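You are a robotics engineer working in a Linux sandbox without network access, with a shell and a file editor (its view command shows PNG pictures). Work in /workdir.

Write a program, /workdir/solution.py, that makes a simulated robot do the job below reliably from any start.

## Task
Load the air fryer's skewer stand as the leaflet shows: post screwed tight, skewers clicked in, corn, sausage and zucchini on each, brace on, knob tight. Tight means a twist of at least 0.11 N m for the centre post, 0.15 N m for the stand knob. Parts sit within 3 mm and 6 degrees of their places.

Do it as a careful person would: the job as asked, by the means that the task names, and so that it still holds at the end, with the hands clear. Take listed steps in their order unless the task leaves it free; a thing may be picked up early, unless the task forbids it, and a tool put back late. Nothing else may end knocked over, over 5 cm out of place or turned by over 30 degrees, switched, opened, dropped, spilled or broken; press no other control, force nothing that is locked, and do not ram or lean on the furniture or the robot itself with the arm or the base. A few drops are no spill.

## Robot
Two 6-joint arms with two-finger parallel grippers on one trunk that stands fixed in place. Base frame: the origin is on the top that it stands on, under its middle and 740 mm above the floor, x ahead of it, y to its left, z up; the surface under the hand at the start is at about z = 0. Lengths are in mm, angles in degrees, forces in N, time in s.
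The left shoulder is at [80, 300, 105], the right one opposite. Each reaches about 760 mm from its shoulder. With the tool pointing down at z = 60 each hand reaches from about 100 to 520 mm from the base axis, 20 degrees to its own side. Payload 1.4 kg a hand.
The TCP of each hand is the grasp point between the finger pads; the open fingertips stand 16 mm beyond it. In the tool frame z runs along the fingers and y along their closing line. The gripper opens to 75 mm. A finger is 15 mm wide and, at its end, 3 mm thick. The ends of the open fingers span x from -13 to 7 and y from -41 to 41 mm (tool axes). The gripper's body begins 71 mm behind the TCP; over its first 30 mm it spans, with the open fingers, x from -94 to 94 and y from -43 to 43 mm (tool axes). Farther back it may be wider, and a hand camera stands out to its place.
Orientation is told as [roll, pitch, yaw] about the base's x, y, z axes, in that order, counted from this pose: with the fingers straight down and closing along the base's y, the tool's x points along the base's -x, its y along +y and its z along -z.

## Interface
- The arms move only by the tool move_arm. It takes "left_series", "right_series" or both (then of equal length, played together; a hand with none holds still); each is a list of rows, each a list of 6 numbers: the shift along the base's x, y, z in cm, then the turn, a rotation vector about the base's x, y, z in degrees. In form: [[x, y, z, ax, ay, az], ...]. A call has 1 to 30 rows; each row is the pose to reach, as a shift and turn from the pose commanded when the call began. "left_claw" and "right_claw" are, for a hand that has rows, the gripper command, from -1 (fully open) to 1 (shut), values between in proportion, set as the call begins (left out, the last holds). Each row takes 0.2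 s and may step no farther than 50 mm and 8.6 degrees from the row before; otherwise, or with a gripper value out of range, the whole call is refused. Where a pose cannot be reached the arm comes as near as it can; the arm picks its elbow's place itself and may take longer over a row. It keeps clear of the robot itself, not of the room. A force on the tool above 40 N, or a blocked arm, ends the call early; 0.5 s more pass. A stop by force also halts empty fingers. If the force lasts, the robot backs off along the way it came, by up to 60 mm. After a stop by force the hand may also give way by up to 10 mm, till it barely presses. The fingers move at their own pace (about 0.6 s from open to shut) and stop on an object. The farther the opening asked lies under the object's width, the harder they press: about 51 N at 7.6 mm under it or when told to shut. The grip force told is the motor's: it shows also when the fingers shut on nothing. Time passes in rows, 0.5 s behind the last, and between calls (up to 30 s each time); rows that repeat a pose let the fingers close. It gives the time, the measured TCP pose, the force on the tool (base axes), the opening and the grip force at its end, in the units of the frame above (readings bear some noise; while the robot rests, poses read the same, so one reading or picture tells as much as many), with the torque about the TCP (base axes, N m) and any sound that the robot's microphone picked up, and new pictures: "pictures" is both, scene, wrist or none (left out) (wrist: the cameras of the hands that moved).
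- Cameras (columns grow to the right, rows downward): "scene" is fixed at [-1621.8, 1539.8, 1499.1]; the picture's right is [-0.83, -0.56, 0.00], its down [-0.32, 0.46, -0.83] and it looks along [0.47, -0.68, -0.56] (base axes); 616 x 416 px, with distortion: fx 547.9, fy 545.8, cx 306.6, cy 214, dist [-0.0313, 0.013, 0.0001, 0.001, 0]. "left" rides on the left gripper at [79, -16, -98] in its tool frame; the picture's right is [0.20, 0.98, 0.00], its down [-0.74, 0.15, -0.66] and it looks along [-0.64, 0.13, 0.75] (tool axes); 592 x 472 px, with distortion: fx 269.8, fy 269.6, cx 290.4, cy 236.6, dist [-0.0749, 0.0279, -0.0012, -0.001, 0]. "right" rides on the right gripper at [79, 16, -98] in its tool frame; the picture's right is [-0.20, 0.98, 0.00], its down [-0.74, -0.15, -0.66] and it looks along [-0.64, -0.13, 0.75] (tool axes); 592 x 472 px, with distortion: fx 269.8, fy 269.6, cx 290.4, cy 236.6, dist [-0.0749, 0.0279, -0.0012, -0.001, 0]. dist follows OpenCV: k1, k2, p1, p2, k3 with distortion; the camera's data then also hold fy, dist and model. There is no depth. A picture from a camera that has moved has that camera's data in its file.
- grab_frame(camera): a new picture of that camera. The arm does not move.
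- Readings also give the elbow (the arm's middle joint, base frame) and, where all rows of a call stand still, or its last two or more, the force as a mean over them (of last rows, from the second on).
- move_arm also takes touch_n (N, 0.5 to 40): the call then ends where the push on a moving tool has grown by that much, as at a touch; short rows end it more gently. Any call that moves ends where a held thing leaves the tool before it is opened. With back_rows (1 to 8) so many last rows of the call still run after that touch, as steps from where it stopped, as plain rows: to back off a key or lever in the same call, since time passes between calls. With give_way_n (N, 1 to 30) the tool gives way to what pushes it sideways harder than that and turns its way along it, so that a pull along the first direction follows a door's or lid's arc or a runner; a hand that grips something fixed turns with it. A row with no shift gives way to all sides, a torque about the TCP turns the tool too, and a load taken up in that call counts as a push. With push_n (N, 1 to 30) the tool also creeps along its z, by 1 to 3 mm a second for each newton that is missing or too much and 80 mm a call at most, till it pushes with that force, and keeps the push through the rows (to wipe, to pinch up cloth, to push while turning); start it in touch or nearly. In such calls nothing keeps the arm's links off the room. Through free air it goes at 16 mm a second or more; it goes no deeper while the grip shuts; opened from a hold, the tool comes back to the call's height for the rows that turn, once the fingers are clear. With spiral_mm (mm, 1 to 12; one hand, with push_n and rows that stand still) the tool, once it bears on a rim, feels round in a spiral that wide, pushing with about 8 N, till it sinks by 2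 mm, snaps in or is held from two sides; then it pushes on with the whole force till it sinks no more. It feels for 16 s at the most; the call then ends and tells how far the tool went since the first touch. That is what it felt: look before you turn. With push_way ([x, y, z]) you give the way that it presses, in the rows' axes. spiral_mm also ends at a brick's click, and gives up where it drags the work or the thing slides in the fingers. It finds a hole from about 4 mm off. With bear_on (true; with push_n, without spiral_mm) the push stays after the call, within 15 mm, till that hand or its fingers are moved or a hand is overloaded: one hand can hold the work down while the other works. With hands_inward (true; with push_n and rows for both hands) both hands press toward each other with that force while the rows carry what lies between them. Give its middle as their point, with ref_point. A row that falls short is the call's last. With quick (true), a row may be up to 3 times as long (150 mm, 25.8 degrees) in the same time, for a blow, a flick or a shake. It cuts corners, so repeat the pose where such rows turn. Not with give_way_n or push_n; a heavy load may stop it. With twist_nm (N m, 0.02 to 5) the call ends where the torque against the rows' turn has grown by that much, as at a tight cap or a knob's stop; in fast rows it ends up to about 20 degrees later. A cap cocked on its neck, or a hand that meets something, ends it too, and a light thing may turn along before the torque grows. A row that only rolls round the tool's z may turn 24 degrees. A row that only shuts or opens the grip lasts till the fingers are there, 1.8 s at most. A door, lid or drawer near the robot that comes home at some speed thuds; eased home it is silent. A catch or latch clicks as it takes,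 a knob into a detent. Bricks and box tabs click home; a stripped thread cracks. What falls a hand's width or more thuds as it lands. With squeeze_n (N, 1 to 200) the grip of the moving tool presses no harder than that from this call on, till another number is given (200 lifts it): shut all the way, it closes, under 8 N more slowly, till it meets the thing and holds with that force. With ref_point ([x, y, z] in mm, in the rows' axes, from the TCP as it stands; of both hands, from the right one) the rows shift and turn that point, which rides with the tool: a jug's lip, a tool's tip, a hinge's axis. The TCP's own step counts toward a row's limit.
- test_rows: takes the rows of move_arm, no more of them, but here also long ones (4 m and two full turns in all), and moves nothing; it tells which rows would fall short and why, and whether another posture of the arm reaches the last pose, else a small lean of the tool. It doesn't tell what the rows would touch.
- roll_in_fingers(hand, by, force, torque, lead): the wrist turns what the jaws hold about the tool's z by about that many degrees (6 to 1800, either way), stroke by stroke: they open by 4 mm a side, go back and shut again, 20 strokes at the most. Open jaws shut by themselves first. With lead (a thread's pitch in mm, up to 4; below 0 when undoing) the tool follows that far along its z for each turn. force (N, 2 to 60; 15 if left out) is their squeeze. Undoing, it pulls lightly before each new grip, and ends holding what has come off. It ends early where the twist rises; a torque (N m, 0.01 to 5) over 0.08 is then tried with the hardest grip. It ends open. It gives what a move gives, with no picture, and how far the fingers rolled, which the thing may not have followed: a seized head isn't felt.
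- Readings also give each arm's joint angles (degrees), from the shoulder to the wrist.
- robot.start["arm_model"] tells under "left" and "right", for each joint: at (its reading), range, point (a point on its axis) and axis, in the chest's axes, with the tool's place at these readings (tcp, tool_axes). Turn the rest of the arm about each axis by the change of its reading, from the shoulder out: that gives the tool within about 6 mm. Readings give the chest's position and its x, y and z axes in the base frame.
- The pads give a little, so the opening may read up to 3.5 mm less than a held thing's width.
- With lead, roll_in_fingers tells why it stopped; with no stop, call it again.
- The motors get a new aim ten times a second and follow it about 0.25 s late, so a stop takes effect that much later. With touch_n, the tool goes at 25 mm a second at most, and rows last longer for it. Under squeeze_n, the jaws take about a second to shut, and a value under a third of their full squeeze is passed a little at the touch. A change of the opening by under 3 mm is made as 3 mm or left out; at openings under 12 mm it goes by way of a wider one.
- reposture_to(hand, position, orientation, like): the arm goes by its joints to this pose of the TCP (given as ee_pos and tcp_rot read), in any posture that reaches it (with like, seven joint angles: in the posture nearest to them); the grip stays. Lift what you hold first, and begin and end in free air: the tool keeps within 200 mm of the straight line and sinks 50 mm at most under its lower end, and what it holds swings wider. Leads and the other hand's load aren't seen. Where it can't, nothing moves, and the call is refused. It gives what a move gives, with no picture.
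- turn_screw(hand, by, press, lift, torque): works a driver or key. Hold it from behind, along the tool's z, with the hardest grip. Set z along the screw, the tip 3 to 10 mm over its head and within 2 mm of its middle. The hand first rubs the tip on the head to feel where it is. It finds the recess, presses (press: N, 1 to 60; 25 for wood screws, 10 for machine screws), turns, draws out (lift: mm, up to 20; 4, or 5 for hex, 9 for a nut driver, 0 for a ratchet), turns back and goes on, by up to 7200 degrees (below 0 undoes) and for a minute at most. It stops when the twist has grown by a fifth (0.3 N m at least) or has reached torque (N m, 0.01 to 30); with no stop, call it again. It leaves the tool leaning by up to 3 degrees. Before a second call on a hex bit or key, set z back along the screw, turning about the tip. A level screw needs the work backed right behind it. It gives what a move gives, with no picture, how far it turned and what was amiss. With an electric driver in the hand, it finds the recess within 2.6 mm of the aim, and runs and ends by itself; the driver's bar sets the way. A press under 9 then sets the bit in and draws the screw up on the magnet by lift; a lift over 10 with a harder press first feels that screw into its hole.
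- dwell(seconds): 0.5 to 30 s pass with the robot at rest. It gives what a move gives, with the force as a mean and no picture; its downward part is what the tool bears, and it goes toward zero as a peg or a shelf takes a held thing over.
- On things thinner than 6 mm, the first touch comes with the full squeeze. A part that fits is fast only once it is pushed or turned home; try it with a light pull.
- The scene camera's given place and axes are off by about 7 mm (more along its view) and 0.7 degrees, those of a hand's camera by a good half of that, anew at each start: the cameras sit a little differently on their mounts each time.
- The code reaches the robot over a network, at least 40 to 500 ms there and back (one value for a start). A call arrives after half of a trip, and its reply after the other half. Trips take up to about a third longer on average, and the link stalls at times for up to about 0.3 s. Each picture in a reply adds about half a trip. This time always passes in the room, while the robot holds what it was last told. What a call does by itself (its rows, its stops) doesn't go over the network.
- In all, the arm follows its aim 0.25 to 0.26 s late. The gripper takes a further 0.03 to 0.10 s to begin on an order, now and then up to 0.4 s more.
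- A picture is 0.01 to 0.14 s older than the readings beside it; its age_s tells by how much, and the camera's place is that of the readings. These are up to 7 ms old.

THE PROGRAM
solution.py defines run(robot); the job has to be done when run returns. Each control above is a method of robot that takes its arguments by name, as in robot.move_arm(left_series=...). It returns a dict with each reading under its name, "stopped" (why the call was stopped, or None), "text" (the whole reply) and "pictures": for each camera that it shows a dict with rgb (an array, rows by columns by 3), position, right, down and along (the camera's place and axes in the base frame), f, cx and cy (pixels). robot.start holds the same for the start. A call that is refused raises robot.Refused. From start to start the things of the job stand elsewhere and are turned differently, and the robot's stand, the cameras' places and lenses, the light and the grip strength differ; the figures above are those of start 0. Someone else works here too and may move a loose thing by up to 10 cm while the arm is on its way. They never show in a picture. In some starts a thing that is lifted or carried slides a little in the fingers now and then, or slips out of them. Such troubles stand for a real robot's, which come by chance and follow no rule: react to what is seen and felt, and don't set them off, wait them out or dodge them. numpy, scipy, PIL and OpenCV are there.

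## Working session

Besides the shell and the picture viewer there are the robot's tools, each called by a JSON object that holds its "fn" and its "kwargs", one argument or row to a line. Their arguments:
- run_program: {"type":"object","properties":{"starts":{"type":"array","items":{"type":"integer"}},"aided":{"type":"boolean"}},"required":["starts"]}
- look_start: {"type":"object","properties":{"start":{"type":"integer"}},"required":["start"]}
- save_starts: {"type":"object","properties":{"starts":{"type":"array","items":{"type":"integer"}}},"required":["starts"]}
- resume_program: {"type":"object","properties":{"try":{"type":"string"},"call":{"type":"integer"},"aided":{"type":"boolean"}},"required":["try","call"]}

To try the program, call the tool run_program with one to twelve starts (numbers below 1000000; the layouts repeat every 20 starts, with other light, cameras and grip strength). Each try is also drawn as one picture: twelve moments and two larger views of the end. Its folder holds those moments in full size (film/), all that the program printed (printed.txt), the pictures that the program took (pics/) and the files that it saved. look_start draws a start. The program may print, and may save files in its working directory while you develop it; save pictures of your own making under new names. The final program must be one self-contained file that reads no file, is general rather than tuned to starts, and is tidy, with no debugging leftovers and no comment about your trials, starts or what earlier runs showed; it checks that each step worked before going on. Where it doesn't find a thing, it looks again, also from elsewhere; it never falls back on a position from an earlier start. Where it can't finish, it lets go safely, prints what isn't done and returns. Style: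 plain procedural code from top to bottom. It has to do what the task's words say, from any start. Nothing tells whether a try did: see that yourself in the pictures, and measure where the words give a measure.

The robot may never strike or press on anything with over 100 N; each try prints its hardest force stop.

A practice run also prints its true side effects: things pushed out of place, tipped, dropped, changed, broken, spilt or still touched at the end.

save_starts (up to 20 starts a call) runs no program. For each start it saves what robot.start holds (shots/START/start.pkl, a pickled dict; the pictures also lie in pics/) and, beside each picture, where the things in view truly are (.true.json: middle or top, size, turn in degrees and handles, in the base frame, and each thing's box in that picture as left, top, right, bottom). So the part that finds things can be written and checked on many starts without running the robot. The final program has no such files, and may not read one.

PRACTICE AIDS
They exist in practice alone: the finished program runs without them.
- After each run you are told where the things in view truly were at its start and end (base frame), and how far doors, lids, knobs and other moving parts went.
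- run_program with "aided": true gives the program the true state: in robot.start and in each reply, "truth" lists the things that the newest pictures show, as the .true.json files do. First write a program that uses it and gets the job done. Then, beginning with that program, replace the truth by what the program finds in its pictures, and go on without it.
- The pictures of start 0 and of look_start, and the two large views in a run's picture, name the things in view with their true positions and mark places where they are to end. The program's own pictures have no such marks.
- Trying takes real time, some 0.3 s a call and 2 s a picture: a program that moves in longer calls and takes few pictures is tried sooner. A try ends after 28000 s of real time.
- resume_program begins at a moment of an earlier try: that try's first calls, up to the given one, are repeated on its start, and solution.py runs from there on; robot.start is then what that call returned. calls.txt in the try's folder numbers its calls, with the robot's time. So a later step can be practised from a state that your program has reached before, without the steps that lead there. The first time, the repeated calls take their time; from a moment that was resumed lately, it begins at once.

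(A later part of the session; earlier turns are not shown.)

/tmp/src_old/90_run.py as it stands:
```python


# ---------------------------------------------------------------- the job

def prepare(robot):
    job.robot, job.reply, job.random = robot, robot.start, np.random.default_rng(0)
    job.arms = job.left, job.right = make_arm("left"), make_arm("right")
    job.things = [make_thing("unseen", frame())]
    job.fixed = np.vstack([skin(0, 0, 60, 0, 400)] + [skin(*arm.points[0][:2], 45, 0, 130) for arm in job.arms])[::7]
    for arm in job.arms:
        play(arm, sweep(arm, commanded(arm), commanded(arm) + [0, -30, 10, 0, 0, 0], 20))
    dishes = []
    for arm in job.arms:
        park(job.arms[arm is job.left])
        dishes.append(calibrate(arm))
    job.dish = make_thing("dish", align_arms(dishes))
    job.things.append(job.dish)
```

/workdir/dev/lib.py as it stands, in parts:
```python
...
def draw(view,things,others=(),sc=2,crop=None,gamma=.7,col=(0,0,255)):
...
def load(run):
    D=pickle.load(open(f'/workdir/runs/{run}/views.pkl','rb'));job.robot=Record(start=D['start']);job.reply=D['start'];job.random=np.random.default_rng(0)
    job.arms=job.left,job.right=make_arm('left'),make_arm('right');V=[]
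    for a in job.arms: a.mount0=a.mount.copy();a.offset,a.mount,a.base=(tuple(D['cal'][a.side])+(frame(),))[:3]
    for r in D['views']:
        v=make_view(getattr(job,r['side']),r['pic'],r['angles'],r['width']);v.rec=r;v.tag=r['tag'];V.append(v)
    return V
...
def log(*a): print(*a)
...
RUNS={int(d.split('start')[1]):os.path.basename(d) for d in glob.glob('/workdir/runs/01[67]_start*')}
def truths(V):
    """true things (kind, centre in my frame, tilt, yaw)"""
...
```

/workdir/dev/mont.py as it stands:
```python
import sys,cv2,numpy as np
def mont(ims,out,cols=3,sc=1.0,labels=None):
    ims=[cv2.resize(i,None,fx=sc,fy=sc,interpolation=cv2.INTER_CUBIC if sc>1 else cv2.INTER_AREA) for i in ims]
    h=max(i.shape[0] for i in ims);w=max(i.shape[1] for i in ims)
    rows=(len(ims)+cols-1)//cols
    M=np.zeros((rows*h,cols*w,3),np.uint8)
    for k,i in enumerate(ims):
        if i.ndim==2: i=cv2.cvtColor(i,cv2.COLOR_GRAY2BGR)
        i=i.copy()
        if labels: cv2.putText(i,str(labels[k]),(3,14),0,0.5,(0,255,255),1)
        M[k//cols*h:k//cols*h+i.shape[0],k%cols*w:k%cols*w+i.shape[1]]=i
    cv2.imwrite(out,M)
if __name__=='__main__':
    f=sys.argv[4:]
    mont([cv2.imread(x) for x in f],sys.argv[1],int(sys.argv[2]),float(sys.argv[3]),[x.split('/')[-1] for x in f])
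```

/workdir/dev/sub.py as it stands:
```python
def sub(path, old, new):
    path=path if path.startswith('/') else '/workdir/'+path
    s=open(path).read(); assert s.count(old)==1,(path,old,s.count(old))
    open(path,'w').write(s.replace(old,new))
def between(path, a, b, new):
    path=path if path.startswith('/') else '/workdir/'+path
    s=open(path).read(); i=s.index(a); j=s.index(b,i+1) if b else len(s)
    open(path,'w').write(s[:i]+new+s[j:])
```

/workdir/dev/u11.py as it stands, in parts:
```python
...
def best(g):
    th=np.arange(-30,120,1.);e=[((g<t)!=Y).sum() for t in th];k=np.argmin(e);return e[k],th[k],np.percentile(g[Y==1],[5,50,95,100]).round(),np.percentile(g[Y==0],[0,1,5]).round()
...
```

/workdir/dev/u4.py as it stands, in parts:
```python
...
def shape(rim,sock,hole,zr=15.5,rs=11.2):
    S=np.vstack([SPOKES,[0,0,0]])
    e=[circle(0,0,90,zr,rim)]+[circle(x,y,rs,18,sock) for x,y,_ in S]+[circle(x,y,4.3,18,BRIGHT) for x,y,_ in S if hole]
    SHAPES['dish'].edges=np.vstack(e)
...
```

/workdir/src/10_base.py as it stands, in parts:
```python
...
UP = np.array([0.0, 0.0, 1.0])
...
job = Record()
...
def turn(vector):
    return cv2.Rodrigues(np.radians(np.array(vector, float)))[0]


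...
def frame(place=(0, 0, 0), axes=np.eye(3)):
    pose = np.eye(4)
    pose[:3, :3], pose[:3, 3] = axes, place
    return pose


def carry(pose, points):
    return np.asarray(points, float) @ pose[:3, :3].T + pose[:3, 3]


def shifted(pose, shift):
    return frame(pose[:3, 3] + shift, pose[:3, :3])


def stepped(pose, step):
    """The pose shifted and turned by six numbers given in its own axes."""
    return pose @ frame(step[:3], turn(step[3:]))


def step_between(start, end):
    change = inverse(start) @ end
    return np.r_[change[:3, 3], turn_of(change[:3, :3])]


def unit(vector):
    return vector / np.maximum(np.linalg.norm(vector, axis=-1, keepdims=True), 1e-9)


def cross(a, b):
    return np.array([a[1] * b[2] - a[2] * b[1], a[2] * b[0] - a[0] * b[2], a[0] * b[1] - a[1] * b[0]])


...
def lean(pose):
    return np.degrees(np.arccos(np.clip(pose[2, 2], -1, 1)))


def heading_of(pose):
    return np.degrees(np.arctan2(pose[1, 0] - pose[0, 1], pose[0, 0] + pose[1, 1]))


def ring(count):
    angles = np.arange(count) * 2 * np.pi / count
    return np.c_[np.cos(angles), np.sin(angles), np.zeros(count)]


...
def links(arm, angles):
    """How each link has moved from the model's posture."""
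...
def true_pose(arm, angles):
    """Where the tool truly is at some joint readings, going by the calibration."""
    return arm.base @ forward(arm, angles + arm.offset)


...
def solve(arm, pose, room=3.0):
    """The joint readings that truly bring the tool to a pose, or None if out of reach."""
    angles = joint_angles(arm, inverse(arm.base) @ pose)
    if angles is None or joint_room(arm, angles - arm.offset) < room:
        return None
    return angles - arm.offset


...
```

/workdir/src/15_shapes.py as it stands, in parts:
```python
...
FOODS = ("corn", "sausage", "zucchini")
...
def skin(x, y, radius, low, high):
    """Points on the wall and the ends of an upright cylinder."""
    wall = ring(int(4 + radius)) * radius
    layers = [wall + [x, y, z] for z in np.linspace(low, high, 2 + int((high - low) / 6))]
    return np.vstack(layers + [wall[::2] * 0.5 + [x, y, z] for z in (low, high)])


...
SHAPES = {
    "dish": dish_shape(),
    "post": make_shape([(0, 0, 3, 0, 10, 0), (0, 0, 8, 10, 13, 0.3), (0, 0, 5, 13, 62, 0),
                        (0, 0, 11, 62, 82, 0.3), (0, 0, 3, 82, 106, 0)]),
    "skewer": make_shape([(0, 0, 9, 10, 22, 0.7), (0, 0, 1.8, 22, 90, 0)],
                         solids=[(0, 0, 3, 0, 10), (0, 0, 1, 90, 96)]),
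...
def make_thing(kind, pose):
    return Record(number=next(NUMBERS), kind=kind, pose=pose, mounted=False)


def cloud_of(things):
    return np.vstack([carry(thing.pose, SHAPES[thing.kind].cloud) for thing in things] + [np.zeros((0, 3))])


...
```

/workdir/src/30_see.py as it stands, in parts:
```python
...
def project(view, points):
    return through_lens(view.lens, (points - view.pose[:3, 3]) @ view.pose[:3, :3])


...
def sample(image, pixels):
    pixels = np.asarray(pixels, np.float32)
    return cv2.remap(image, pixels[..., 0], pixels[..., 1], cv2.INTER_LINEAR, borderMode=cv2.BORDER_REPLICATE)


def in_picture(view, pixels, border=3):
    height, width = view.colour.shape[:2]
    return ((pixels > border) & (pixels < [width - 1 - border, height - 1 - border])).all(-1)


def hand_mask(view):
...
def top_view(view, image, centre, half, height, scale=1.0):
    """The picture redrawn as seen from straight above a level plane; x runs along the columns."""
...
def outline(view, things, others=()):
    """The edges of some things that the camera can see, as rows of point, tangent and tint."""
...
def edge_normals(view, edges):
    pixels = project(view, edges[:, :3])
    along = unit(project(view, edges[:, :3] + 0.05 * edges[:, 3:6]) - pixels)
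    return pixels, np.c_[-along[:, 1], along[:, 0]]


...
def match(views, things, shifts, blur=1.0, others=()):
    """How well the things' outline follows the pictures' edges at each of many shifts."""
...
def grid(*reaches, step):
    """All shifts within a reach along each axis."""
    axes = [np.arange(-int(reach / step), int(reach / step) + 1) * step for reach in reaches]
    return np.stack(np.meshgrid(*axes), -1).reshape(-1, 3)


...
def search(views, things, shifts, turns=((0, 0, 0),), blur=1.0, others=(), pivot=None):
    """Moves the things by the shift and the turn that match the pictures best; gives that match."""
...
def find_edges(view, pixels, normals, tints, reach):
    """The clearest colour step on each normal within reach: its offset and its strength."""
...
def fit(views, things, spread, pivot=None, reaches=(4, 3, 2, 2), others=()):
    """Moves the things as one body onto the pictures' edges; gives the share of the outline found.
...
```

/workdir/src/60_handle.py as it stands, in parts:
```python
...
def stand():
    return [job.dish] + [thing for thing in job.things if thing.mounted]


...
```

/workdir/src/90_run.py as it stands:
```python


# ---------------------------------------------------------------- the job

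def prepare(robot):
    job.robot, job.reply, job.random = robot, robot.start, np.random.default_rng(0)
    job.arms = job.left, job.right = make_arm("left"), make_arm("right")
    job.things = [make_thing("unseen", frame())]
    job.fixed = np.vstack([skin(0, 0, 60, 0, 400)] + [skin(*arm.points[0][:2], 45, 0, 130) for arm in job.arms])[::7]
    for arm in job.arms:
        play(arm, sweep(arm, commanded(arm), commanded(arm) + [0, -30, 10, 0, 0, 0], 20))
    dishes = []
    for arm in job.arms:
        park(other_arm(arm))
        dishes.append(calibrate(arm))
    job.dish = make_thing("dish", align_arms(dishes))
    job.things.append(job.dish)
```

View /tmp/a.png

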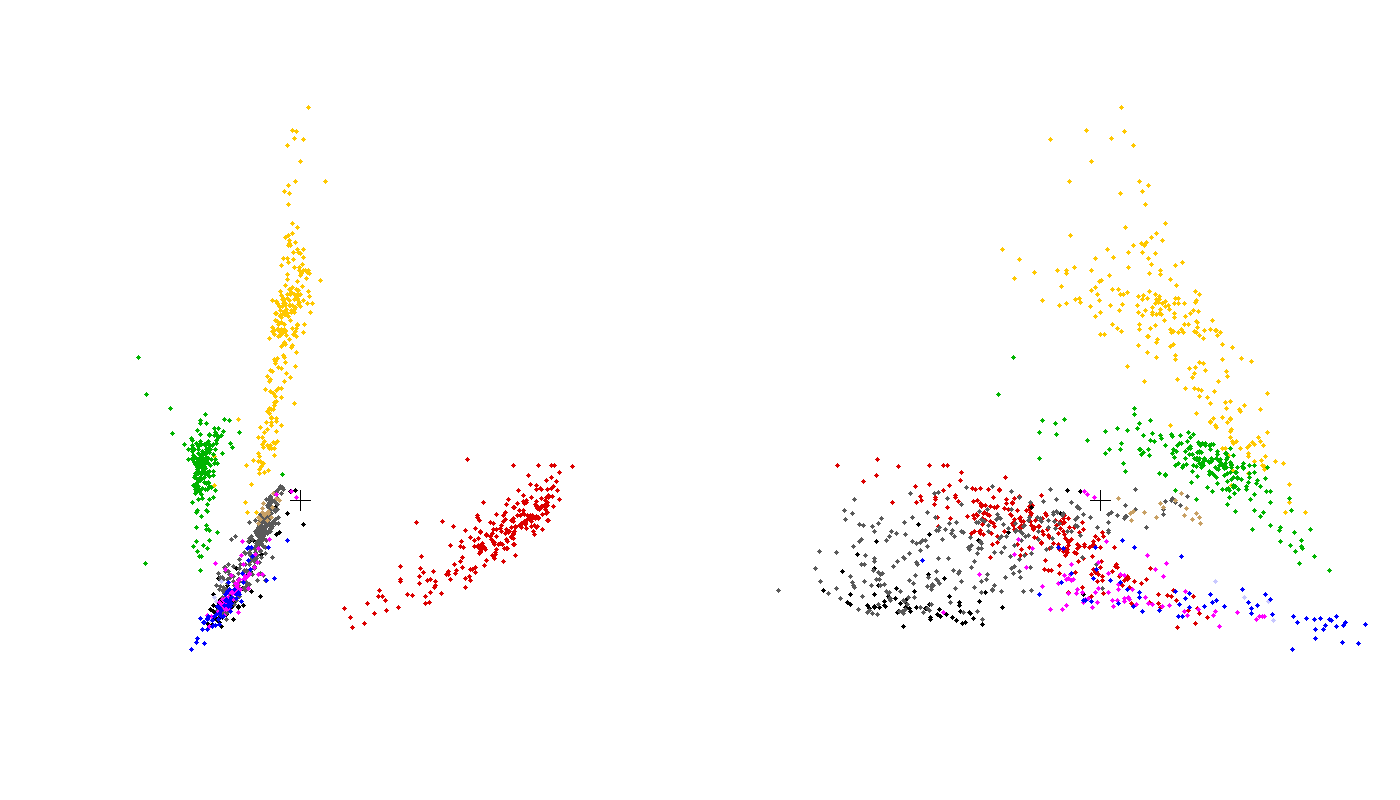

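```bash
cd /workdir && cat > src/50_survey.py <<'EOF'


# ---------------------------------------------------------------- finding the loose things

TABLE_HUE = np.array([0.2, 0.3])
COUNTS = {"corn": 3, "sausage": 3, "zucchini": 3, "skewer": 3, "knob": 1, "brace": 1, "post": 1}
RACK_SLOTS = np.array([[50.0, y, 13.0] for y in (-66, -22, 22, 66)])


def cover_mask(view, clouds):
    """The parts of a picture that some clouds of points cover."""
    mask = np.zeros(view.colour.shape[:2], np.uint8)
    for cloud in clouds:
        cloud = cloud[unit(cloud - view.pose[:3, 3]) @ view.pose[:3, 2] > 0.4]
        if len(cloud) > 2:
            cv2.fillConvexPoly(mask, cv2.convexHull(np.round(project(view, cloud)).astype(np.int32)), 1)
    return cv2.dilate(mask, np.ones((5, 5), np.uint8)).astype(np.float32)


def colour_maps(views, covers):
    """For each kind, where the table seen from above has its colour; and the points of these maps."""
    total, weights = 0, 1e-6
    for view in views:
        top, seen, points = top_view(view, np.log(view.colour + 6), (300, 0), 640, 20, 2.0)
        seen &= sample(cover_mask(view, covers), project(view, points)) < 0.5
        seen &= np.abs(points[..., 0] - 320) < 230
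        wood = top[seen & (np.abs(top[..., 0] - top[..., 2] - 0.65) < 0.3)]
        if len(wood) > 500:
            weight = seen * unit(view.pose[:3, 3] - points)[..., 2].clip(0) ** 4
            total, weights = total + (top - np.median(wood, axis=0)) * weight[..., None], weights + weight
    colour = total / weights[..., None]
    tone = TABLE_HUE - np.diff(colour, axis=2)
    hue, depth = np.degrees(np.arctan2(tone[..., 1], tone[..., 0])), np.linalg.norm(tone, axis=2)
    dark = (colour.mean(2) < -0.35) & (depth < 0.3)
    metal = (depth < 0.2) & ~dark
    return {"corn": (np.abs(hue - 77) < 9) & (depth > 0.45), "sausage": (np.abs(hue - 15) < 22) & (depth > 0.35),
            "zucchini": (np.abs(hue - 108) < 22) & (depth > 0.22),
            "knob": dark, "skewer": dark, "brace": metal, "post": metal}, points


def blobs(mask, points, radius, count):
    """The middles of the clearest patches of about some radius."""
    mask = mask.astype(np.float32)
    score = cv2.GaussianBlur(mask, (0, 0), radius / 3.5) - 0.8 * cv2.GaussianBlur(mask, (0, 0), radius)
    spots = []
    while len(spots) < count and score.max() > 0.2:
        spots.append(points[np.unravel_index(score.argmax(), score.shape)] * [1, 1, 0])
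        score[np.linalg.norm(points[..., :2] - spots[-1][:2], axis=2) < 25] = 0
    return spots


def best_views(views, place, count=4):
    def worth(view):
        pixels = project(view, place + ring(8) * 25)[None]
        ray = view.pose[:3, 3] - place
        return (in_picture(view, pixels) & (sample(hand_mask(view), pixels) < 0.5)).mean() * ray[2] / (ray @ ray)

    return sorted(views, key=worth)[-count:]


def resting_poses(kind):
    """The ways in which a thing may stand or lie with its most telling part over the origin."""
    if kind == "brace":
        return [frame(5 * UP, turn([0, 0, heading])) for heading in range(0, 120, 8)]
    tall = kind in ("post", "skewer")
    middle, lying = {"post": (72, 88), "skewer": (16, 97)}.get(kind, (9, 90))
    return [frame((13 if tall else 5) * UP)] + [
        frame((SHAPES[kind].radius + 5) * UP, turn([0, 0, heading]) @ turn([0, lying, 0])) @ frame(-middle * UP)
        for heading in (range(0, 360, 10) if tall else range(0, 180, 20))]


def middle_of(thing):
    return thing.pose @ frame(SHAPES[thing.kind].solids[0][4] / 2 * UP)


def pin_down(views, thing, others=()):
    """Refines the place and the lean of a thing that is roughly known; gives how well it matches."""
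    tall = thing.kind in ("post", "skewer")
    leans = grid(6, 6, 0, step=3) if tall else grid(12, 12, 4, step=4) if thing.kind == "brace" else grid(27, 27, 0, step=9)
    search(views, [thing], grid(4, 4, 4, step=2), leans, 1.5, others, middle_of(thing))
    fit(views, [thing], [3, 3, 3, 5, 5, 3], middle_of(thing), others=others)
    return match(views, [thing], np.zeros((1, 3)), 1.0, others)[0]


def locate(views, kind, spot, others):
    """The thing of some kind that best explains the pictures near a spot, after its match."""
    views, trials = best_views(views, spot), []
    for pose in resting_poses(kind):
        thing = make_thing(kind, shifted(pose, spot))
        trials.append((search(views, [thing], grid(12, 12, 6, step=3), blur=2.0, others=others), thing))
    things = {thing.number: thing for _, thing in (trials[0], max(trials, key=lambda trial: trial[0]))}
    return max(((pin_down(views, thing, others), thing) for thing in things.values()), key=lambda trial: trial[0])


def find_flat(views, kind, middle, reach):
    """The board or leaflet that best matches the pictures within reach of a middle, after its match."""
    trials = []
    for spot in middle + grid(*reach, 0, step=90):
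        thing = make_thing(kind, frame(spot))
        trials.append((search(views, [thing], grid(50, 50, 0, step=5), grid(0, 0, 16, step=4), 3.0), thing))
    thing = max(trials, key=lambda trial: trial[0])[1]
    search(views, [thing], grid(8, 8, 0, step=2), grid(0, 0, 3, step=1), 1.5)
    fit(views, [thing], [4, 4, 0.1, 0.01, 0.01, 2])
    return match(views, [thing], np.zeros((1, 3)), 2.0)[0], thing
EOF
cat > dev/v3.py <<'EOF'
exec(open('/workdir/dev/lib.py').read())
for s in map(int,sys.argv[1:]):
    V=load(RUNS[s]);T=truths(V);S=[v for v in V if v.tag=='scan'];t0=time.time()
    L=[v for v in S if v.arm is job.left];R=[v for v in S if v.arm is job.right];out=f'{s}: '
    for kind,vs,mid,reach in (('leaflet',S,[450,0,0],(0,180)),('vegetable board',R,[300,-260,0],(90,90)),('skewer board',L,[300,230,0],(90,90))):
        if not vs: continue
        sc,t=find_flat(vs,kind,np.array(mid),reach);tr=[x for x in T if x.kind==kind]
        e=step_between(frame(tr[0].centre*[1,1,0],turn([0,0,tr[0].yaw])),t.pose)[[0,1,5]].round(1) if tr else t.pose[:2,3].round()
        out+=f'{kind[:3]} {sc:.2f} {e} '
    print(out,round(time.time()-t0))
EOF
python3 dev/v3.py $(seq 0 9) > /tmp/o1 & python3 dev/v3.py $(seq 10 19) > /tmp/o2; wait; cat /tmp/o1 /tmp/o2
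```

```text
0: lea 0.46 [-94.   -1.1   0.8] veg 0.58 [ 0.1 -2.9 -0. ]  3
1: lea 0.38 [-95.    0.1   0.2] veg 0.52 [-0.7 -1.5  0.4]  3
2: lea 0.40 [-91.9  -0.   -1.1] veg 0.58 [-1.8 -2.6 -0. ] ske 0.40 [ 1.3  0.1 -0.1]  5
3: lea 0.36 [-91.5   1.   -0.4] veg 0.69 [ 1.2 -0.2  0.2] ske 0.42 [ 3.3  2.  -0.1]  5
4: lea 0.35 [-90.9  -1.    1. ] veg 0.60 [ 1.5 -4.3 -0.1] ske 0.43 [-0.8 -0.3  0.5]  5
5: lea 0.33 [-93.1  -3.4   1.5] veg 0.51 [ 2.1 -3.1 -0.2] ske 0.29 [  36.7 -208.1   -0.6]  4
6: lea 0.41 [ 441. -109.] veg 0.65 [ 1.3 -3.   0.3] ske 0.52 [-7.8 -1.4  1.7]  4
7: lea 0.37 [-90.8  -2.3   0.1] veg 0.64 [-0.1 -1.  -0.3] ske 0.25 [61.3 87.9  0.9]  5
8: lea 0.42 [-91.3   0.8  -0.7] veg 0.70 [-0.4 -1.7  0.1] ske 0.44 [ 2.5  2.1 -0.3]  4
9: lea 0.33 [-93.3  -3.1   1.9] veg 0.61 [ 1.9 -1.5  0.1] ske 0.44 [-5.7  0.5  1.2]  5
10: lea 0.39 [-94.3   1.6   0.9] veg 0.58 [ 1.3 -1.8  0.3] ske 0.40 [-3.5  0.   1.1]  6
11: lea 0.36 [-93.8   1.7   0.8] veg 0.51 [ 2.4 -1.   0.5] ske 0.45 [-3.8  0.5  0.6]  4
12: lea 0.39 [-93.1  -3.4   0.7] veg 0.59 [ 0.7 -2.2 -0.4] ske 0.44 [-1.1  2.3  0.5]  5
13: lea 0.25 [-93.1   0.1  -0.3] veg 0.65 [-3.3 -1.1 -0.6] ske 0.37 [ 5.4  1.9 -0.7]  4
14: lea 0.48 [-92.2   2.    1.1] veg 0.53 [ 1.3 -1.3  0.2] ske 0.50 [-5.  -0.8  0.9]  4
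15: lea 0.25 [-94.3 -19.6   0.9] veg 0.50 [ 4.5 -4.6 -0. ] ske 0.45 [252. 173.]  5
16: lea 0.36 [-92.7   6.7  -0.6] veg 0.57 [ 0.2 -0.7 -0.4] ske 0.48 [-0.   0.   0.2]  4
17: lea 0.41 [481. 139.] veg 0.53 [ 324. -165.] ske 0.50 [326. 320.]  5
18: lea 0.48 [-93.7  -0.9   0.7] veg 0.63 [ 0.5 -2.4 -0. ] ske 0.48 [-2.4  0.3  0.9]  5
19: lea 0.40 [-92.4   2.    1.4] veg 0.61 [ 3.3 -1.6  0.3] ske 0.43 [-5.6  0.5  1.4]  4
```

```bash
cd /workdir && cat > /tmp/ed.py <<'EOF'
import sys; sys.path.insert(0,'/workdir/dev')
from sub import *
between('src/50_survey.py','def find_flat(','','''def find_flat(views, kind, spots, reach):
    """Notes the board or the leaflet where it best matches the pictures within reach of some spots."""
    trials = []
    for spot in spots:
        thing = make_thing(kind, frame(spot))
        trials.append((search(views, [thing], grid(reach, reach, 0, step=5), grid(0, 0, 16, step=4), 3.0), thing))
    thing = max(trials, key=lambda trial: trial[0])[1]
    search(views, [thing], grid(8, 8, 0, step=2), grid(0, 0, 3, step=1), 1.5)
    fit(views, [thing], [4, 4, 0.1, 0.01, 0.01, 2])
    if match(views, [thing], np.zeros((1, 3)), 2.0)[0] > 0.2 or not known(kind):
        job.things = [other for other in job.things if other.kind != kind] + [thing]


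def known(kind):
    return [thing for thing in job.things if thing.kind == kind and not thing.mounted]


def find_loose(views, kind, spots):
    """Notes as many things of a kind as are still to be mounted, from the spots that match best."""
    trials = [locate(views, kind, spot, job.things) for spot in spots]
    for score, thing in sorted(trials, key=lambda trial: -trial[0]):
        apart = all(np.linalg.norm(middle_of(thing) - middle_of(other)) > 20 for other in job.things if other.kind in COUNTS)
        log("found", kind, round(score, 2), apart, middle_of(thing)[:3, 3], round(lean(thing.pose)))
        if score > 0.2 and apart and sum(other.kind == kind for other in job.things) < COUNTS[kind]:
            job.things.append(thing)


def read_table(views):
    """Notes all things that the pictures show beside the stand."""
    job.things = [thing for thing in job.things if thing.mounted or thing.kind not in COUNTS]
    find_flat(views, "leaflet", [450, 0, 0] + grid(0, 180, 0, step=90), 50)
    find_flat([view for view in views if view.arm is job.right], "vegetable board", [300, -260, 0] + grid(90, 90, 0, step=90), 50)
    covers = [cloud_of([thing]) for thing in job.things if thing.mounted or thing.kind == "leaflet"] + job.plinths
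    maps, points = colour_maps(views, covers)
    for kind in (*FOODS, "knob", "skewer", "brace", "post"):
        wanted = COUNTS[kind] - sum(thing.kind == kind for thing in job.things)
        spots = blobs(maps[kind], points, 12 if kind == "brace" else SHAPES[kind].radius, wanted + (1 if kind in FOODS else 4))
        racked = [thing.pose[:3, 3] for thing in known("skewer") if lean(thing.pose) < 20]
        if kind == "post" and len(racked) == 3:
            find_flat(views, "skewer board", [np.mean(racked, axis=0) - RACK_SLOTS[2]], 15)
        if kind == "post":
            spots += [carry(board.pose, RACK_SLOTS[0]) * [1, 1, 0] for board in known("skewer board")]
        if wanted:
            find_loose(views, kind, spots)
''')
sub('src/90_run.py','''    job.fixed = np.vstack([skin(0, 0, 60, 0, 400)] + [skin(*arm.points[0][:2], 45, 0, 130) for arm in job.arms])[::7]
''','''    job.fixed = np.vstack([skin(0, 0, 60, 0, 400)] + [skin(*arm.points[0][:2], 45, 0, 130) for arm in job.arms])[::7]
    job.plinths = [grid(40, 100, 0, step=20) + arm.points[0] * [1, 1, 0] for arm in job.arms]
''')
EOF
python3 /tmp/ed.py; cat > dev/v4.py <<'EOF'
exec(open('/workdir/dev/lib.py').read())
LOG=[]
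def log(*a): LOG.append(a)
verbose='-v' in sys.argv
for s in [int(a) for a in sys.argv[1:] if a!='-v']:
    V=load(RUNS[s]);T=truths(V);S=[v for v in V if v.tag=='scan'];t0=time.time();LOG.clear()
    job.plinths = [grid(40, 100, 0, step=20) + arm.points[0] * [1, 1, 0] for arm in job.arms]
    read_table(S);out=[];errs=[]
    for t in T:
        if t.kind not in COUNTS: continue
        c=t.centre-(turn([0,0,t.yaw])@[13,0,0] if t.kind=='brace' else 0)
        C=[(np.linalg.norm((carry(o.pose,[0,0,SHAPES[o.kind].height/2])-c)[:2]),o) for o in known(t.kind)]
        if not C or min(C,key=lambda x:x[0])[0]>12: out.append(f'MISS {t.kind} {t.centre.round()}');continue
        d,o=min(C,key=lambda x:x[0]);dz=(carry(o.pose,[0,0,SHAPES[o.kind].height/2])-c)[2];errs.append([d,dz])
        if abs(lean(o.pose)-t.tilt)>4 or abs(dz)>4: out.append(f'{t.kind} lean {lean(o.pose):.0f}/{t.tilt} dz {dz:.0f}')
    acc=[a for a in LOG if any(np.allclose(a[4],middle_of(o)[:3,3]) for o in known(a[1]))];rej=[a for a in LOG if not any(a is b for b in acc) and a[3]]
    print(s,round(time.time()-t0),'n',len(acc),'min',[(a[1],float(a[2])) for a in sorted(acc,key=lambda a:a[2])[:2]],'rej',[(a[1],float(a[2])) for a in sorted(rej,key=lambda a:-a[2])[:2]],np.abs(errs).max(0).round(1),out,flush=True)
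    if verbose:
        for a in LOG: print('  ',*a)
EOF
export OMP_NUM_THREADS=1 OPENBLAS_NUM_THREADS=1; python3 dev/v4.py $(seq 2 10) > /tmp/o1 2>&1 & python3 dev/v4.py $(seq 11 19) > /tmp/o2 2>&1; wait; cat /tmp/o1 /tmp/o2
```

```text
2 63 n 15 min [('post', 0.37), ('knob', 0.5)] rej [('knob', 0.42), ('zucchini', 0.41)] [4.8 8.3] ['corn lean 3/0 dz -6', 'sausage lean 12/0 dz -1', 'sausage lean 1/0 dz -4', 'zucchini lean 9/0 dz -6', 'zucchini lean 5/0 dz -8', 'zucchini lean 6/0 dz -6', 'knob lean 35/33 dz -5']
3 63 n 14 min [('post', 0.25), ('skewer', 0.41)] rej [('knob', 0.39), ('skewer', 0.39)] [3.2 3.4] ['corn lean 5/0 dz 1', 'zucchini lean 5/0 dz 3', 'zucchini lean 6/0 dz -0', 'MISS brace [277. 304.  16.]', 'MISS post [354. 209.  66.]', 'MISS skewer [353. 341.  61.]', 'MISS skewer [354. 297.  61.]', 'knob lean 19/29 dz -3', 'sausage lean 6/0 dz -1']
4 60 n 15 min [('post', 0.22), ('brace', 0.3)] rej [('skewer', 0.45), ('knob', 0.39)] [6.6 7.5] ['sausage lean 3/0 dz -5', 'zucchini lean 12/0 dz -0', 'zucchini lean 6/0 dz -8', 'MISS brace [276. 278.  16.]', 'MISS post [371. 154.  66.]', 'MISS skewer [374. 242.  61.]', 'sausage lean 4/0 dz 1']
5 60 n 14 min [('post', 0.36), ('skewer', 0.43)] rej [('knob', 0.35), ('knob', 0.31)] [9.5 9.9] ['corn lean 5/0 dz -4', 'corn lean 7/0 dz 0', 'sausage lean 14/0 dz -3', 'zucchini lean 11/0 dz -2', 'zucchini lean 5/0 dz -1', 'MISS brace [251. 419.  18.]', 'skewer lean 4/0 dz -2', 'knob lean 11/25 dz -10', 'sausage lean 11/0 dz -1']
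6 63 n 15 min [('post', 0.37), ('sausage', 0.42)] rej [('knob', 0.4), ('skewer', 0.27)] [10.4  3.3] ['corn lean 7/0 dz 2', 'sausage lean 11/0 dz 1', 'sausage lean 22/26 dz -0', 'zucchini lean 17/0 dz 1', 'knob lean 4/0 dz 2', 'zucchini lean 12/0 dz 3']
7 71 n 15 min [('post', 0.38), ('skewer', 0.47)] rej [('skewer', 0.36), ('skewer', 0.34)] [4.4 3.2] ['zucchini lean 5/0 dz -3', 'zucchini lean 8/0 dz -2', 'zucchini lean 10/0 dz -2']
8 73 n 15 min [('brace', 0.27), ('post', 0.38)] rej [('skewer', 0.33), ('skewer', 0.28)] [3.2 3.7] ['corn lean 4/0 dz -1', 'sausage lean 5/0 dz -1', 'zucchini lean 13/0 dz 3', 'zucchini lean 5/0 dz -1', 'MISS brace [260. 290.  16.]']
9 62 n 15 min [('brace', 0.23), ('post', 0.34)] rej [('knob', 0.37), ('knob', 0.36)] [5.6 6.3] ['MISS brace [257. 308.  16.]', 'post lean 2/0 dz -6', 'skewer lean 0/0 dz -5', 'skewer lean 1/0 dz -5', 'sausage lean 20/25 dz 1']
10 61 n 14 min [('brace', 0.2), ('skewer', 0.38)] rej [('skewer', 0.37), ('skewer', 0.36)] [5.  4.6] ['MISS corn [ 209. -134.   19.]', 'corn lean 5/0 dz -2', 'zucchini lean 16/0 dz -2', 'zucchini lean 8/0 dz -2', 'MISS brace [231. 332.  16.]', 'MISS skewer [330. 349.  61.]', 'MISS skewer [331. 305.  61.]', 'knob lean 6/0 dz -5']
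11 65 n 15 min [('post', 0.44), ('skewer', 0.5)] rej [('skewer', 0.44), ('skewer', 0.41)] [6.5 2.9] ['zucchini lean 16/0 dz -1', 'sausage lean 11/0 dz 2']
12 60 n 14 min [('skewer', 0.37), ('skewer', 0.43)] rej [('skewer', 0.36), ('skewer', 0.35)] [4.2 6.7] ['corn lean 5/0 dz -1', 'sausage lean 8/0 dz -2', 'sausage lean 9/0 dz -1', 'zucchini lean 10/0 dz -0', 'zucchini lean 32/28 dz -7', 'MISS post [372. 208.  66.]', 'MISS skewer [372. 252.  61.]']
13 66 n 14 min [('post', 0.3), ('sausage', 0.39)] rej [('knob', 0.39), ('skewer', 0.39)] [7.2 8.7] ['corn lean 4/0 dz -0', 'corn lean 8/0 dz 2', 'sausage lean 9/0 dz 0', 'sausage lean 19/25 dz 6', 'zucchini lean 5/0 dz -8', 'MISS brace [293. 321.  16.]', 'skewer lean 1/0 dz -9', 'skewer lean 2/0 dz -4', 'knob lean 7/0 dz -2', 'sausage lean 11/0 dz -2']
14 59 n 15 min [('post', 0.34), ('skewer', 0.41)] rej [('skewer', 0.4), ('knob', 0.39)] [5.5 7.4] ['zucchini lean 7/0 dz 0', 'zucchini lean 10/0 dz 1', 'zucchini lean 8/0 dz -1', 'skewer lean 4/0 dz -7', 'skewer lean 0/0 dz -7']
15 60 n 14 min [('post', 0.43), ('skewer', 0.47)] rej [('knob', 0.4), ('skewer', 0.37)] [11.1  7.4] ['corn lean 0/0 dz -7', 'corn lean 10/0 dz 7', 'corn lean 4/0 dz -7', 'sausage lean 5/0 dz -5', 'sausage lean 5/0 dz 1', 'zucchini lean 6/0 dz 0', 'zucchini lean 10/0 dz -2', 'zucchini lean 12/0 dz -5', 'MISS brace [199. 325.  11.]', 'MISS post [306. 124.  66.]', 'MISS skewer [305. 256.  61.]', 'MISS skewer [306. 212.  61.]', 'MISS skewer [306. 168.  61.]', 'MISS knob [346. 128.  19.]']
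16 62 n 15 min [('post', 0.33), ('skewer', 0.47)] rej [('knob', 0.47), ('skewer', 0.38)] [3.3 4.3] ['zucchini lean 10/0 dz -3', 'zucchini lean 9/0 dz -3', 'zucchini lean 7/0 dz -4', 'sausage lean 4/0 dz -2']
17 64 n 15 min [('post', 0.39), ('skewer', 0.47)] rej [('knob', 0.4), ('skewer', 0.37)] [10.3  3.8] ['corn lean 7/0 dz -2', 'corn lean 9/0 dz -1', 'sausage lean 6/0 dz -4', 'sausage lean 24/0 dz -3', 'zucchini lean 10/0 dz -4', 'zucchini lean 7/0 dz -4']
18 64 n 14 min [('skewer', 0.39), ('post', 0.43)] rej [('post', 0.41), ('knob', 0.4)] [5.2 6.3] ['sausage lean 13/0 dz -1', 'zucchini lean 4/0 dz 1', 'zucchini lean 12/0 dz -1', 'MISS brace [225. 381.  15.]', 'post lean 3/0 dz -4', 'MISS skewer [334. 341.  61.]', 'MISS skewer [334. 253.  61.]', 'knob lean 2/0 dz -6', 'sausage lean 14/0 dz -1']
19 60 n 14 min [('post', 0.43), ('skewer', 0.51)] rej [('knob', 0.46), ('skewer', 0.41)] [8.  5.3] ['corn lean 5/0 dz -1', 'sausage lean 6/0 dz -1', 'zucchini lean 5/0 dz -3', 'zucchini lean 5/0 dz -4', 'MISS brace [365. 385.   6.]', 'skewer lean 1/0 dz 5', 'skewer lean 0/0 dz 5', 'sausage lean 4/0 dz -3']
```

```bash
cd /workdir && cat > dev/v5.py <<'EOF'
exec(open('/workdir/dev/lib.py').read())
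def log(*a): pass
MODE=sys.argv[1]
def gravity(arm,q):
    ch=links(arm,q);P=[carry(ch[1],(arm.points[1]+arm.points[2])/2),carry(ch[2],(arm.points[2]+arm.points[3])/2),carry(ch[5],arm.home[:3,3]-90*arm.home[:3,2])]
    M=[1.5,1.2,1.2];first=[0,0,1,2,2,2]
    return np.array([sum(m*9.8*(l[:3,:3]@ax)@cross(p-carry(l,o),-UP)/1000 for m,p in list(zip(M,P))[f:]) for l,ax,o,f in zip(ch,arm.axes,arm.points,first)])
def bundle(arm,views,things):
    foot=frame(arm.points[0]);base0,off0,mount0=arm.base.copy(),arm.offset.copy(),arm.mount.copy();p0=[t.pose.copy() for t in things]
    G=[gravity(arm,v.angles) for v in views];G=np.array(G)-np.mean(G,0)
    prior=np.r_[2,2,3,3,3,2,1,1,[1,1,1,.2,.2,.2] if 'm' in MODE else [1e-3]*6,[.3,.3,1,1] if 'g' in MODE else [1e-4]*4,np.tile([8,8,5],len(things))]
    def apply(u):
        arm.offset=off0+np.r_[0,u[:5]];arm.base=stepped(foot,[0,0,*u[5:8],0])@inverse(foot)@base0;arm.mount=stepped(mount0,u[8:14])
        for v,g in zip(views,G):
            v.tool=true_pose(arm,v.angles+np.r_[0,u[14:18]*g[1:5],0]);v.pose=v.tool@arm.mount
        for t,p,s in zip(things,p0,u[18:].reshape(-1,3)): t.pose=stepped(p,[s[0],s[1],0,0,0,s[2]])
    u=np.zeros(len(prior))
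    for reach in (6,4,3,2):
        data=[]
        for v in views:
            for t in things:
                e=outline(v,[t],things)
                if len(e)<5: continue
                px,n=edge_normals(v,e);o,s=find_edges(v,px,n,e[:,6].astype(int),reach)
                data.append((v,t,carry(inverse(t.pose),e[:,:3]),px+o[:,None]*n,n,(s/v.noise-1).clip(0,3)/3))
        def res(u):
            apply(u);return np.concatenate([((project(v,carry(t.pose,l))-px)*n).sum(1) for v,t,l,px,n,w in data])
        r=res(u);J=np.array([(res(u+1e-3*d)-r)/1e-3 for d in np.eye(len(u))]).T;trust=np.concatenate([d[-1] for d in data]);ch=np.zeros(len(u))
        for sc in (reach,reach/2,reach/4,reach/4):
            w=trust/(1+((r+J@ch)/sc)**2)/10
            ch=np.linalg.solve(J.T@(J*w[:,None])+np.diag(prior**-2.),-J.T@(w*r)-u/prior**2)
        u=u+ch;apply(u)
    return u
def spread(views,things):
    E=[]
    for v in views:
        for t in things:
            if t.kind in FOODS and len(outline(v,[t]))>50:
                c=make_thing(t.kind,t.pose.copy());search([v],[c],grid(8,8,0,step=1))
                if fit([v],[c],[3,3,.01,.01,.01,1])>.4: E.append((t.number,*c.pose[:2,3]))
    E=np.array(E);D=np.concatenate([np.linalg.norm(E[E[:,0]==k,1:]-np.median(E[E[:,0]==k,1:],0),axis=1) for k in set(E[:,0])])
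    return np.percentile(D,[50,90]).round(1)
for s in map(int,sys.argv[2:]):
    V=load(RUNS[s]);T=truths(V);arm=job.right;A=[v for v in V if v.arm is arm];S=[v for v in A if v.tag=='scan']
    find_flat(S,'vegetable board',[300,-260,0]+grid(90,90,0,step=90),50)
    things=[job.dish]+known('vegetable board')
    F=[make_thing(t.kind,frame([*t.centre[:2],t.low])) for t in T if t.kind in FOODS and t.tilt==0]
    for t in F: search(S,[t],grid(12,12,0,step=2),blur=2)
    b=spread(S,F);t0=time.time();u=bundle(arm,A,things+(F if 'f' in MODE else []))
    print(s,b,spread(S,F),u[:18].round(1),round(time.time()-t0),flush=True)
EOF
export OMP_NUM_THREADS=1 OPENBLAS_NUM_THREADS=1; (for m in - f; do echo $m; python3 dev/v5.py $m 2 4 5 13 15 17; done) > /tmp/o1 2>&1 & (for m in fm fmg; do echo $m; python3 dev/v5.py $m 2 4 5 13 15 17; done) > /tmp/o2 2>&1; wait; cat /tmp/o1 /tmp/o2
```

```text
-
2 [1.3 3.7] [0.9 3.3] [-0.  -0.7  0.5 -0.  -0.   0.5 -0.2  0.4  0.   0.   0.  -0.   0.   0.  -0.   0.   0.   0. ] 1
4 [1.3 3.3] [1.3 2.9] [ 0.9 -1.   0.7  0.   0.  -0.5  0.1 -0.1 -0.   0.  -0.  -0.  -0.  -0.  -0.   0.   0.   0. ] 1
5 [1.2 3.1] [0.9 2.1] [ 0.9  0.2 -0.2 -0.  -0.2  1.6  0.6 -0.6 -0.   0.  -0.  -0.  -0.  -0.   0.   0.   0.   0. ] 1
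13 [1.2 2.7] [1.1 2.3] [-0.2 -0.3  0.4 -0.  -0.  -0.6  0.3  0.3  0.   0.   0.  -0.   0.   0.  -0.   0.   0.   0. ] 1
15 [1.8 4.4] [0.8 2. ] [ 1.6 -0.  -0.1  0.1 -0.4  0.4  1.  -1.2  0.   0.   0.  -0.   0.   0.   0.   0.   0.   0. ] 1
17 [1.9 3.1] [1.1 2.1] [ 0.6 -0.9  0.6  0.4 -0.   0.   0.4  0.2  0.   0.   0.  -0.   0.   0.  -0.   0.   0.   0. ] 1
f
2 [1.3 3.7] [0.9 2.6] [ 0.1 -0.4  0.2 -0.  -0.   0.8 -0.3 -0.1  0.   0.   0.  -0.   0.   0.  -0.   0.   0.   0. ] 2
4 [1.3 3.3] [0.7 2.1] [ 1.2 -1.3  0.7  0.2  0.1  0.3  0.3 -0.1 -0.   0.  -0.  -0.  -0.  -0.  -0.   0.   0.   0. ] 3
5 [1.2 3.1] [0.9 1.5] [ 0.7  0.2 -0.1 -0.1 -0.3  2.2  0.2 -0.9 -0.   0.  -0.  -0.  -0.  -0.   0.   0.   0.   0. ] 2
13 [1.2 2.7] [1.  1.6] [ 0.1 -1.1  0.9  0.2  0.2 -1.9  0.2  0.2  0.   0.   0.  -0.   0.   0.  -0.   0.   0.   0. ] 3
15 [1.8 4.4] [0.8 2.6] [ 1.7 -0.1 -0.1  0.1 -0.4  1.   0.9 -1.2  0.   0.   0.  -0.   0.   0.   0.   0.   0.   0. ] 3
17 [1.9 3.1] [0.8 1.6] [ 0.8 -0.8  0.4  0.3 -0.2  0.1  0.5 -0.   0.   0.   0.  -0.   0.   0.   0.   0.   0.   0. ] 2
fm
2 [1.3 3.7] [0.5 1.7] [ 0.   0.4 -0.2 -0.   0.2 -0.9  0.  -0.3  0.6 -0.3 -1.5 -0.4  0.1  0.   0.   0.   0.   0. ] 3
4 [1.3 3.3] [0.7 1.2] [ 0.9 -0.1  0.1  0.2  0.2 -2.4  0.8 -0.2  0.9  0.7 -2.7 -0.3 -0.1 -0.2  0.   0.   0.   0. ] 2
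5 [1.2 3.1] [0.7 2.1] [ 1.2  0.4 -0.3 -0.  -0.1  0.9  0.7 -0.8  1.   0.1 -1.8 -0.2 -0.1 -0.2  0.   0.   0.   0. ] 2
13 [1.2 2.7] [0.8 1.6] [ 0.1 -0.   0.3  0.1  0.5 -2.6  0.2 -0.2  0.2  0.4 -1.2 -0.3  0.1  0.1  0.   0.   0.  -0. ] 2
15 [1.8 4.4] [0.5 1.8] [ 1.4  0.5 -0.3  0.1 -0.2  0.4  1.2 -1.2  0.9  0.3 -0.5 -0.1  0.  -0.1  0.  -0.  -0.   0. ] 3
17 [1.9 3.1] [0.7 1.7] [ 0.8 -0.1 -0.   0.3 -0.   0.1  0.6 -0.3  0.9 -0.  -0.2 -0.1 -0.  -0.1  0.   0.  -0.   0. ] 2
fmg
2 [1.3 3.7] [0.6 1.3] [ 0.1  0.1  0.1  0.2  0.3 -1.2  0.3 -0.5  0.5 -1.  -0.3 -0.1  0.1 -0.   0.1  0.3  0.1  0.5] 3
4 [1.3 3.3] [0.6 1.1] [ 0.6 -0.2  0.4  0.4  0.2 -2.5  0.9 -0.4  0.7 -0.9 -1.3  0.  -0.  -0.1  0.   0.2  0.3  0.7] 2
5 [1.2 3.1] [0.6 1.4] [-0.5  0.3  0.5 -0.1 -0.3 -1.5  0.4 -0.1  0.6 -0.6  0.1 -0.  -0.1 -0.1  0.1  0.3  0.   0.4] 2
13 [1.2 2.7] [0.6 1.1] [-0.1  0.2  0.2  0.2  0.6 -2.2  0.4 -0.2  0.3  0.  -0.6 -0.3  0.1  0.1  0.1 -0.   0.2  0.1] 2
15 [1.8 4.4] [0.5 2. ] [ 1.2  0.4 -0.   0.2 -0.3 -0.3  1.2 -1.   0.9  0.2 -0.  -0.1  0.  -0.1  0.1  0.2  0.   0.1] 3
17 [1.9 3.1] [0.7 1.5] [ 0.9 -0.3  0.2  0.3 -0.1 -1.1  0.8 -0.3  0.6 -0.2  0.1 -0.1  0.  -0.1  0.   0.1 -0.   0.2] 2
```

```bash
cd /workdir && cat > dev/v6.py <<'EOF'
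exec(open('/workdir/dev/lib.py').read())
rows=[]
for s,kind,k in ((6,'zucchini',1),(6,'zucchini',0),(17,'sausage',2),(13,'sausage',1),(5,'knob',0),(3,'brace',0),(8,'brace',0)):
    V=load(RUNS[s]);T=truths(V);S=[v for v in V if v.tag=='scan']
    t=[t for t in T if t.kind==kind][k];c=t.centre*[1,1,0]-(turn([0,0,t.yaw])@[13,0,0] if kind=='brace' else 0)
    sc,th=locate(S,kind,c,[]);print(kind,t.tilt,t.centre,sc,lean(th.pose),th.pose[:3,3],t.yaw,heading_of(th.pose))
    z=2 if kind=='brace' else 5
    rows.append(np.hstack([draw(v,[th],sc=z,crop=(280,250)) for v in best_views(S,c)]))
cv2.imwrite('/tmp/a.jpg',np.vstack(rows))
EOF
python3 dev/v6.py
```

```text
zucchini 0 [ 342.89 -296.74   19.  ] 0.747580208972911 16.819764872437194 [ 347.6  -301.13   10.92] 259.8797488586414 0.06664035366601863
zucchini 22 [ 223.72 -488.47   16.  ] 0.5342421871765126 24.7785030416968 [ 225.62 -488.07    9.4 ] 165.8797488586414 -0.689435402201873
sausage 0 [ 410.08 -326.5     9.  ] 0.4807680635880168 24.653298049563023 [ 424.25 -329.19   -2.86] 29.423542325626897 0.9105920845266035
sausage 25 [ 310.93 -397.43   15.  ] 0.39120034198946574 17.517299924352315 [ 305.63 -396.58   13.26] 231.75845528066935 1.2328745027710004
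knob 25 [378.88 217.01  15.  ] 0.552565073417662 9.91528871290794 [378.05 218.42   1.08] 107.38903330037742 0.6595589678221399
brace 0 [276.54 304.1   16.  ] 0.649909671296305 2.0078242740414707 [265.69 306.16   9.95] 0.5572908780343369 0.4177504538948746
brace 0 [260.27 290.1   16.  ] 0.7061372960291243 1.694916307682625 [261.31 279.56  11.79] 83.01406718116004 82.90249813832695
```

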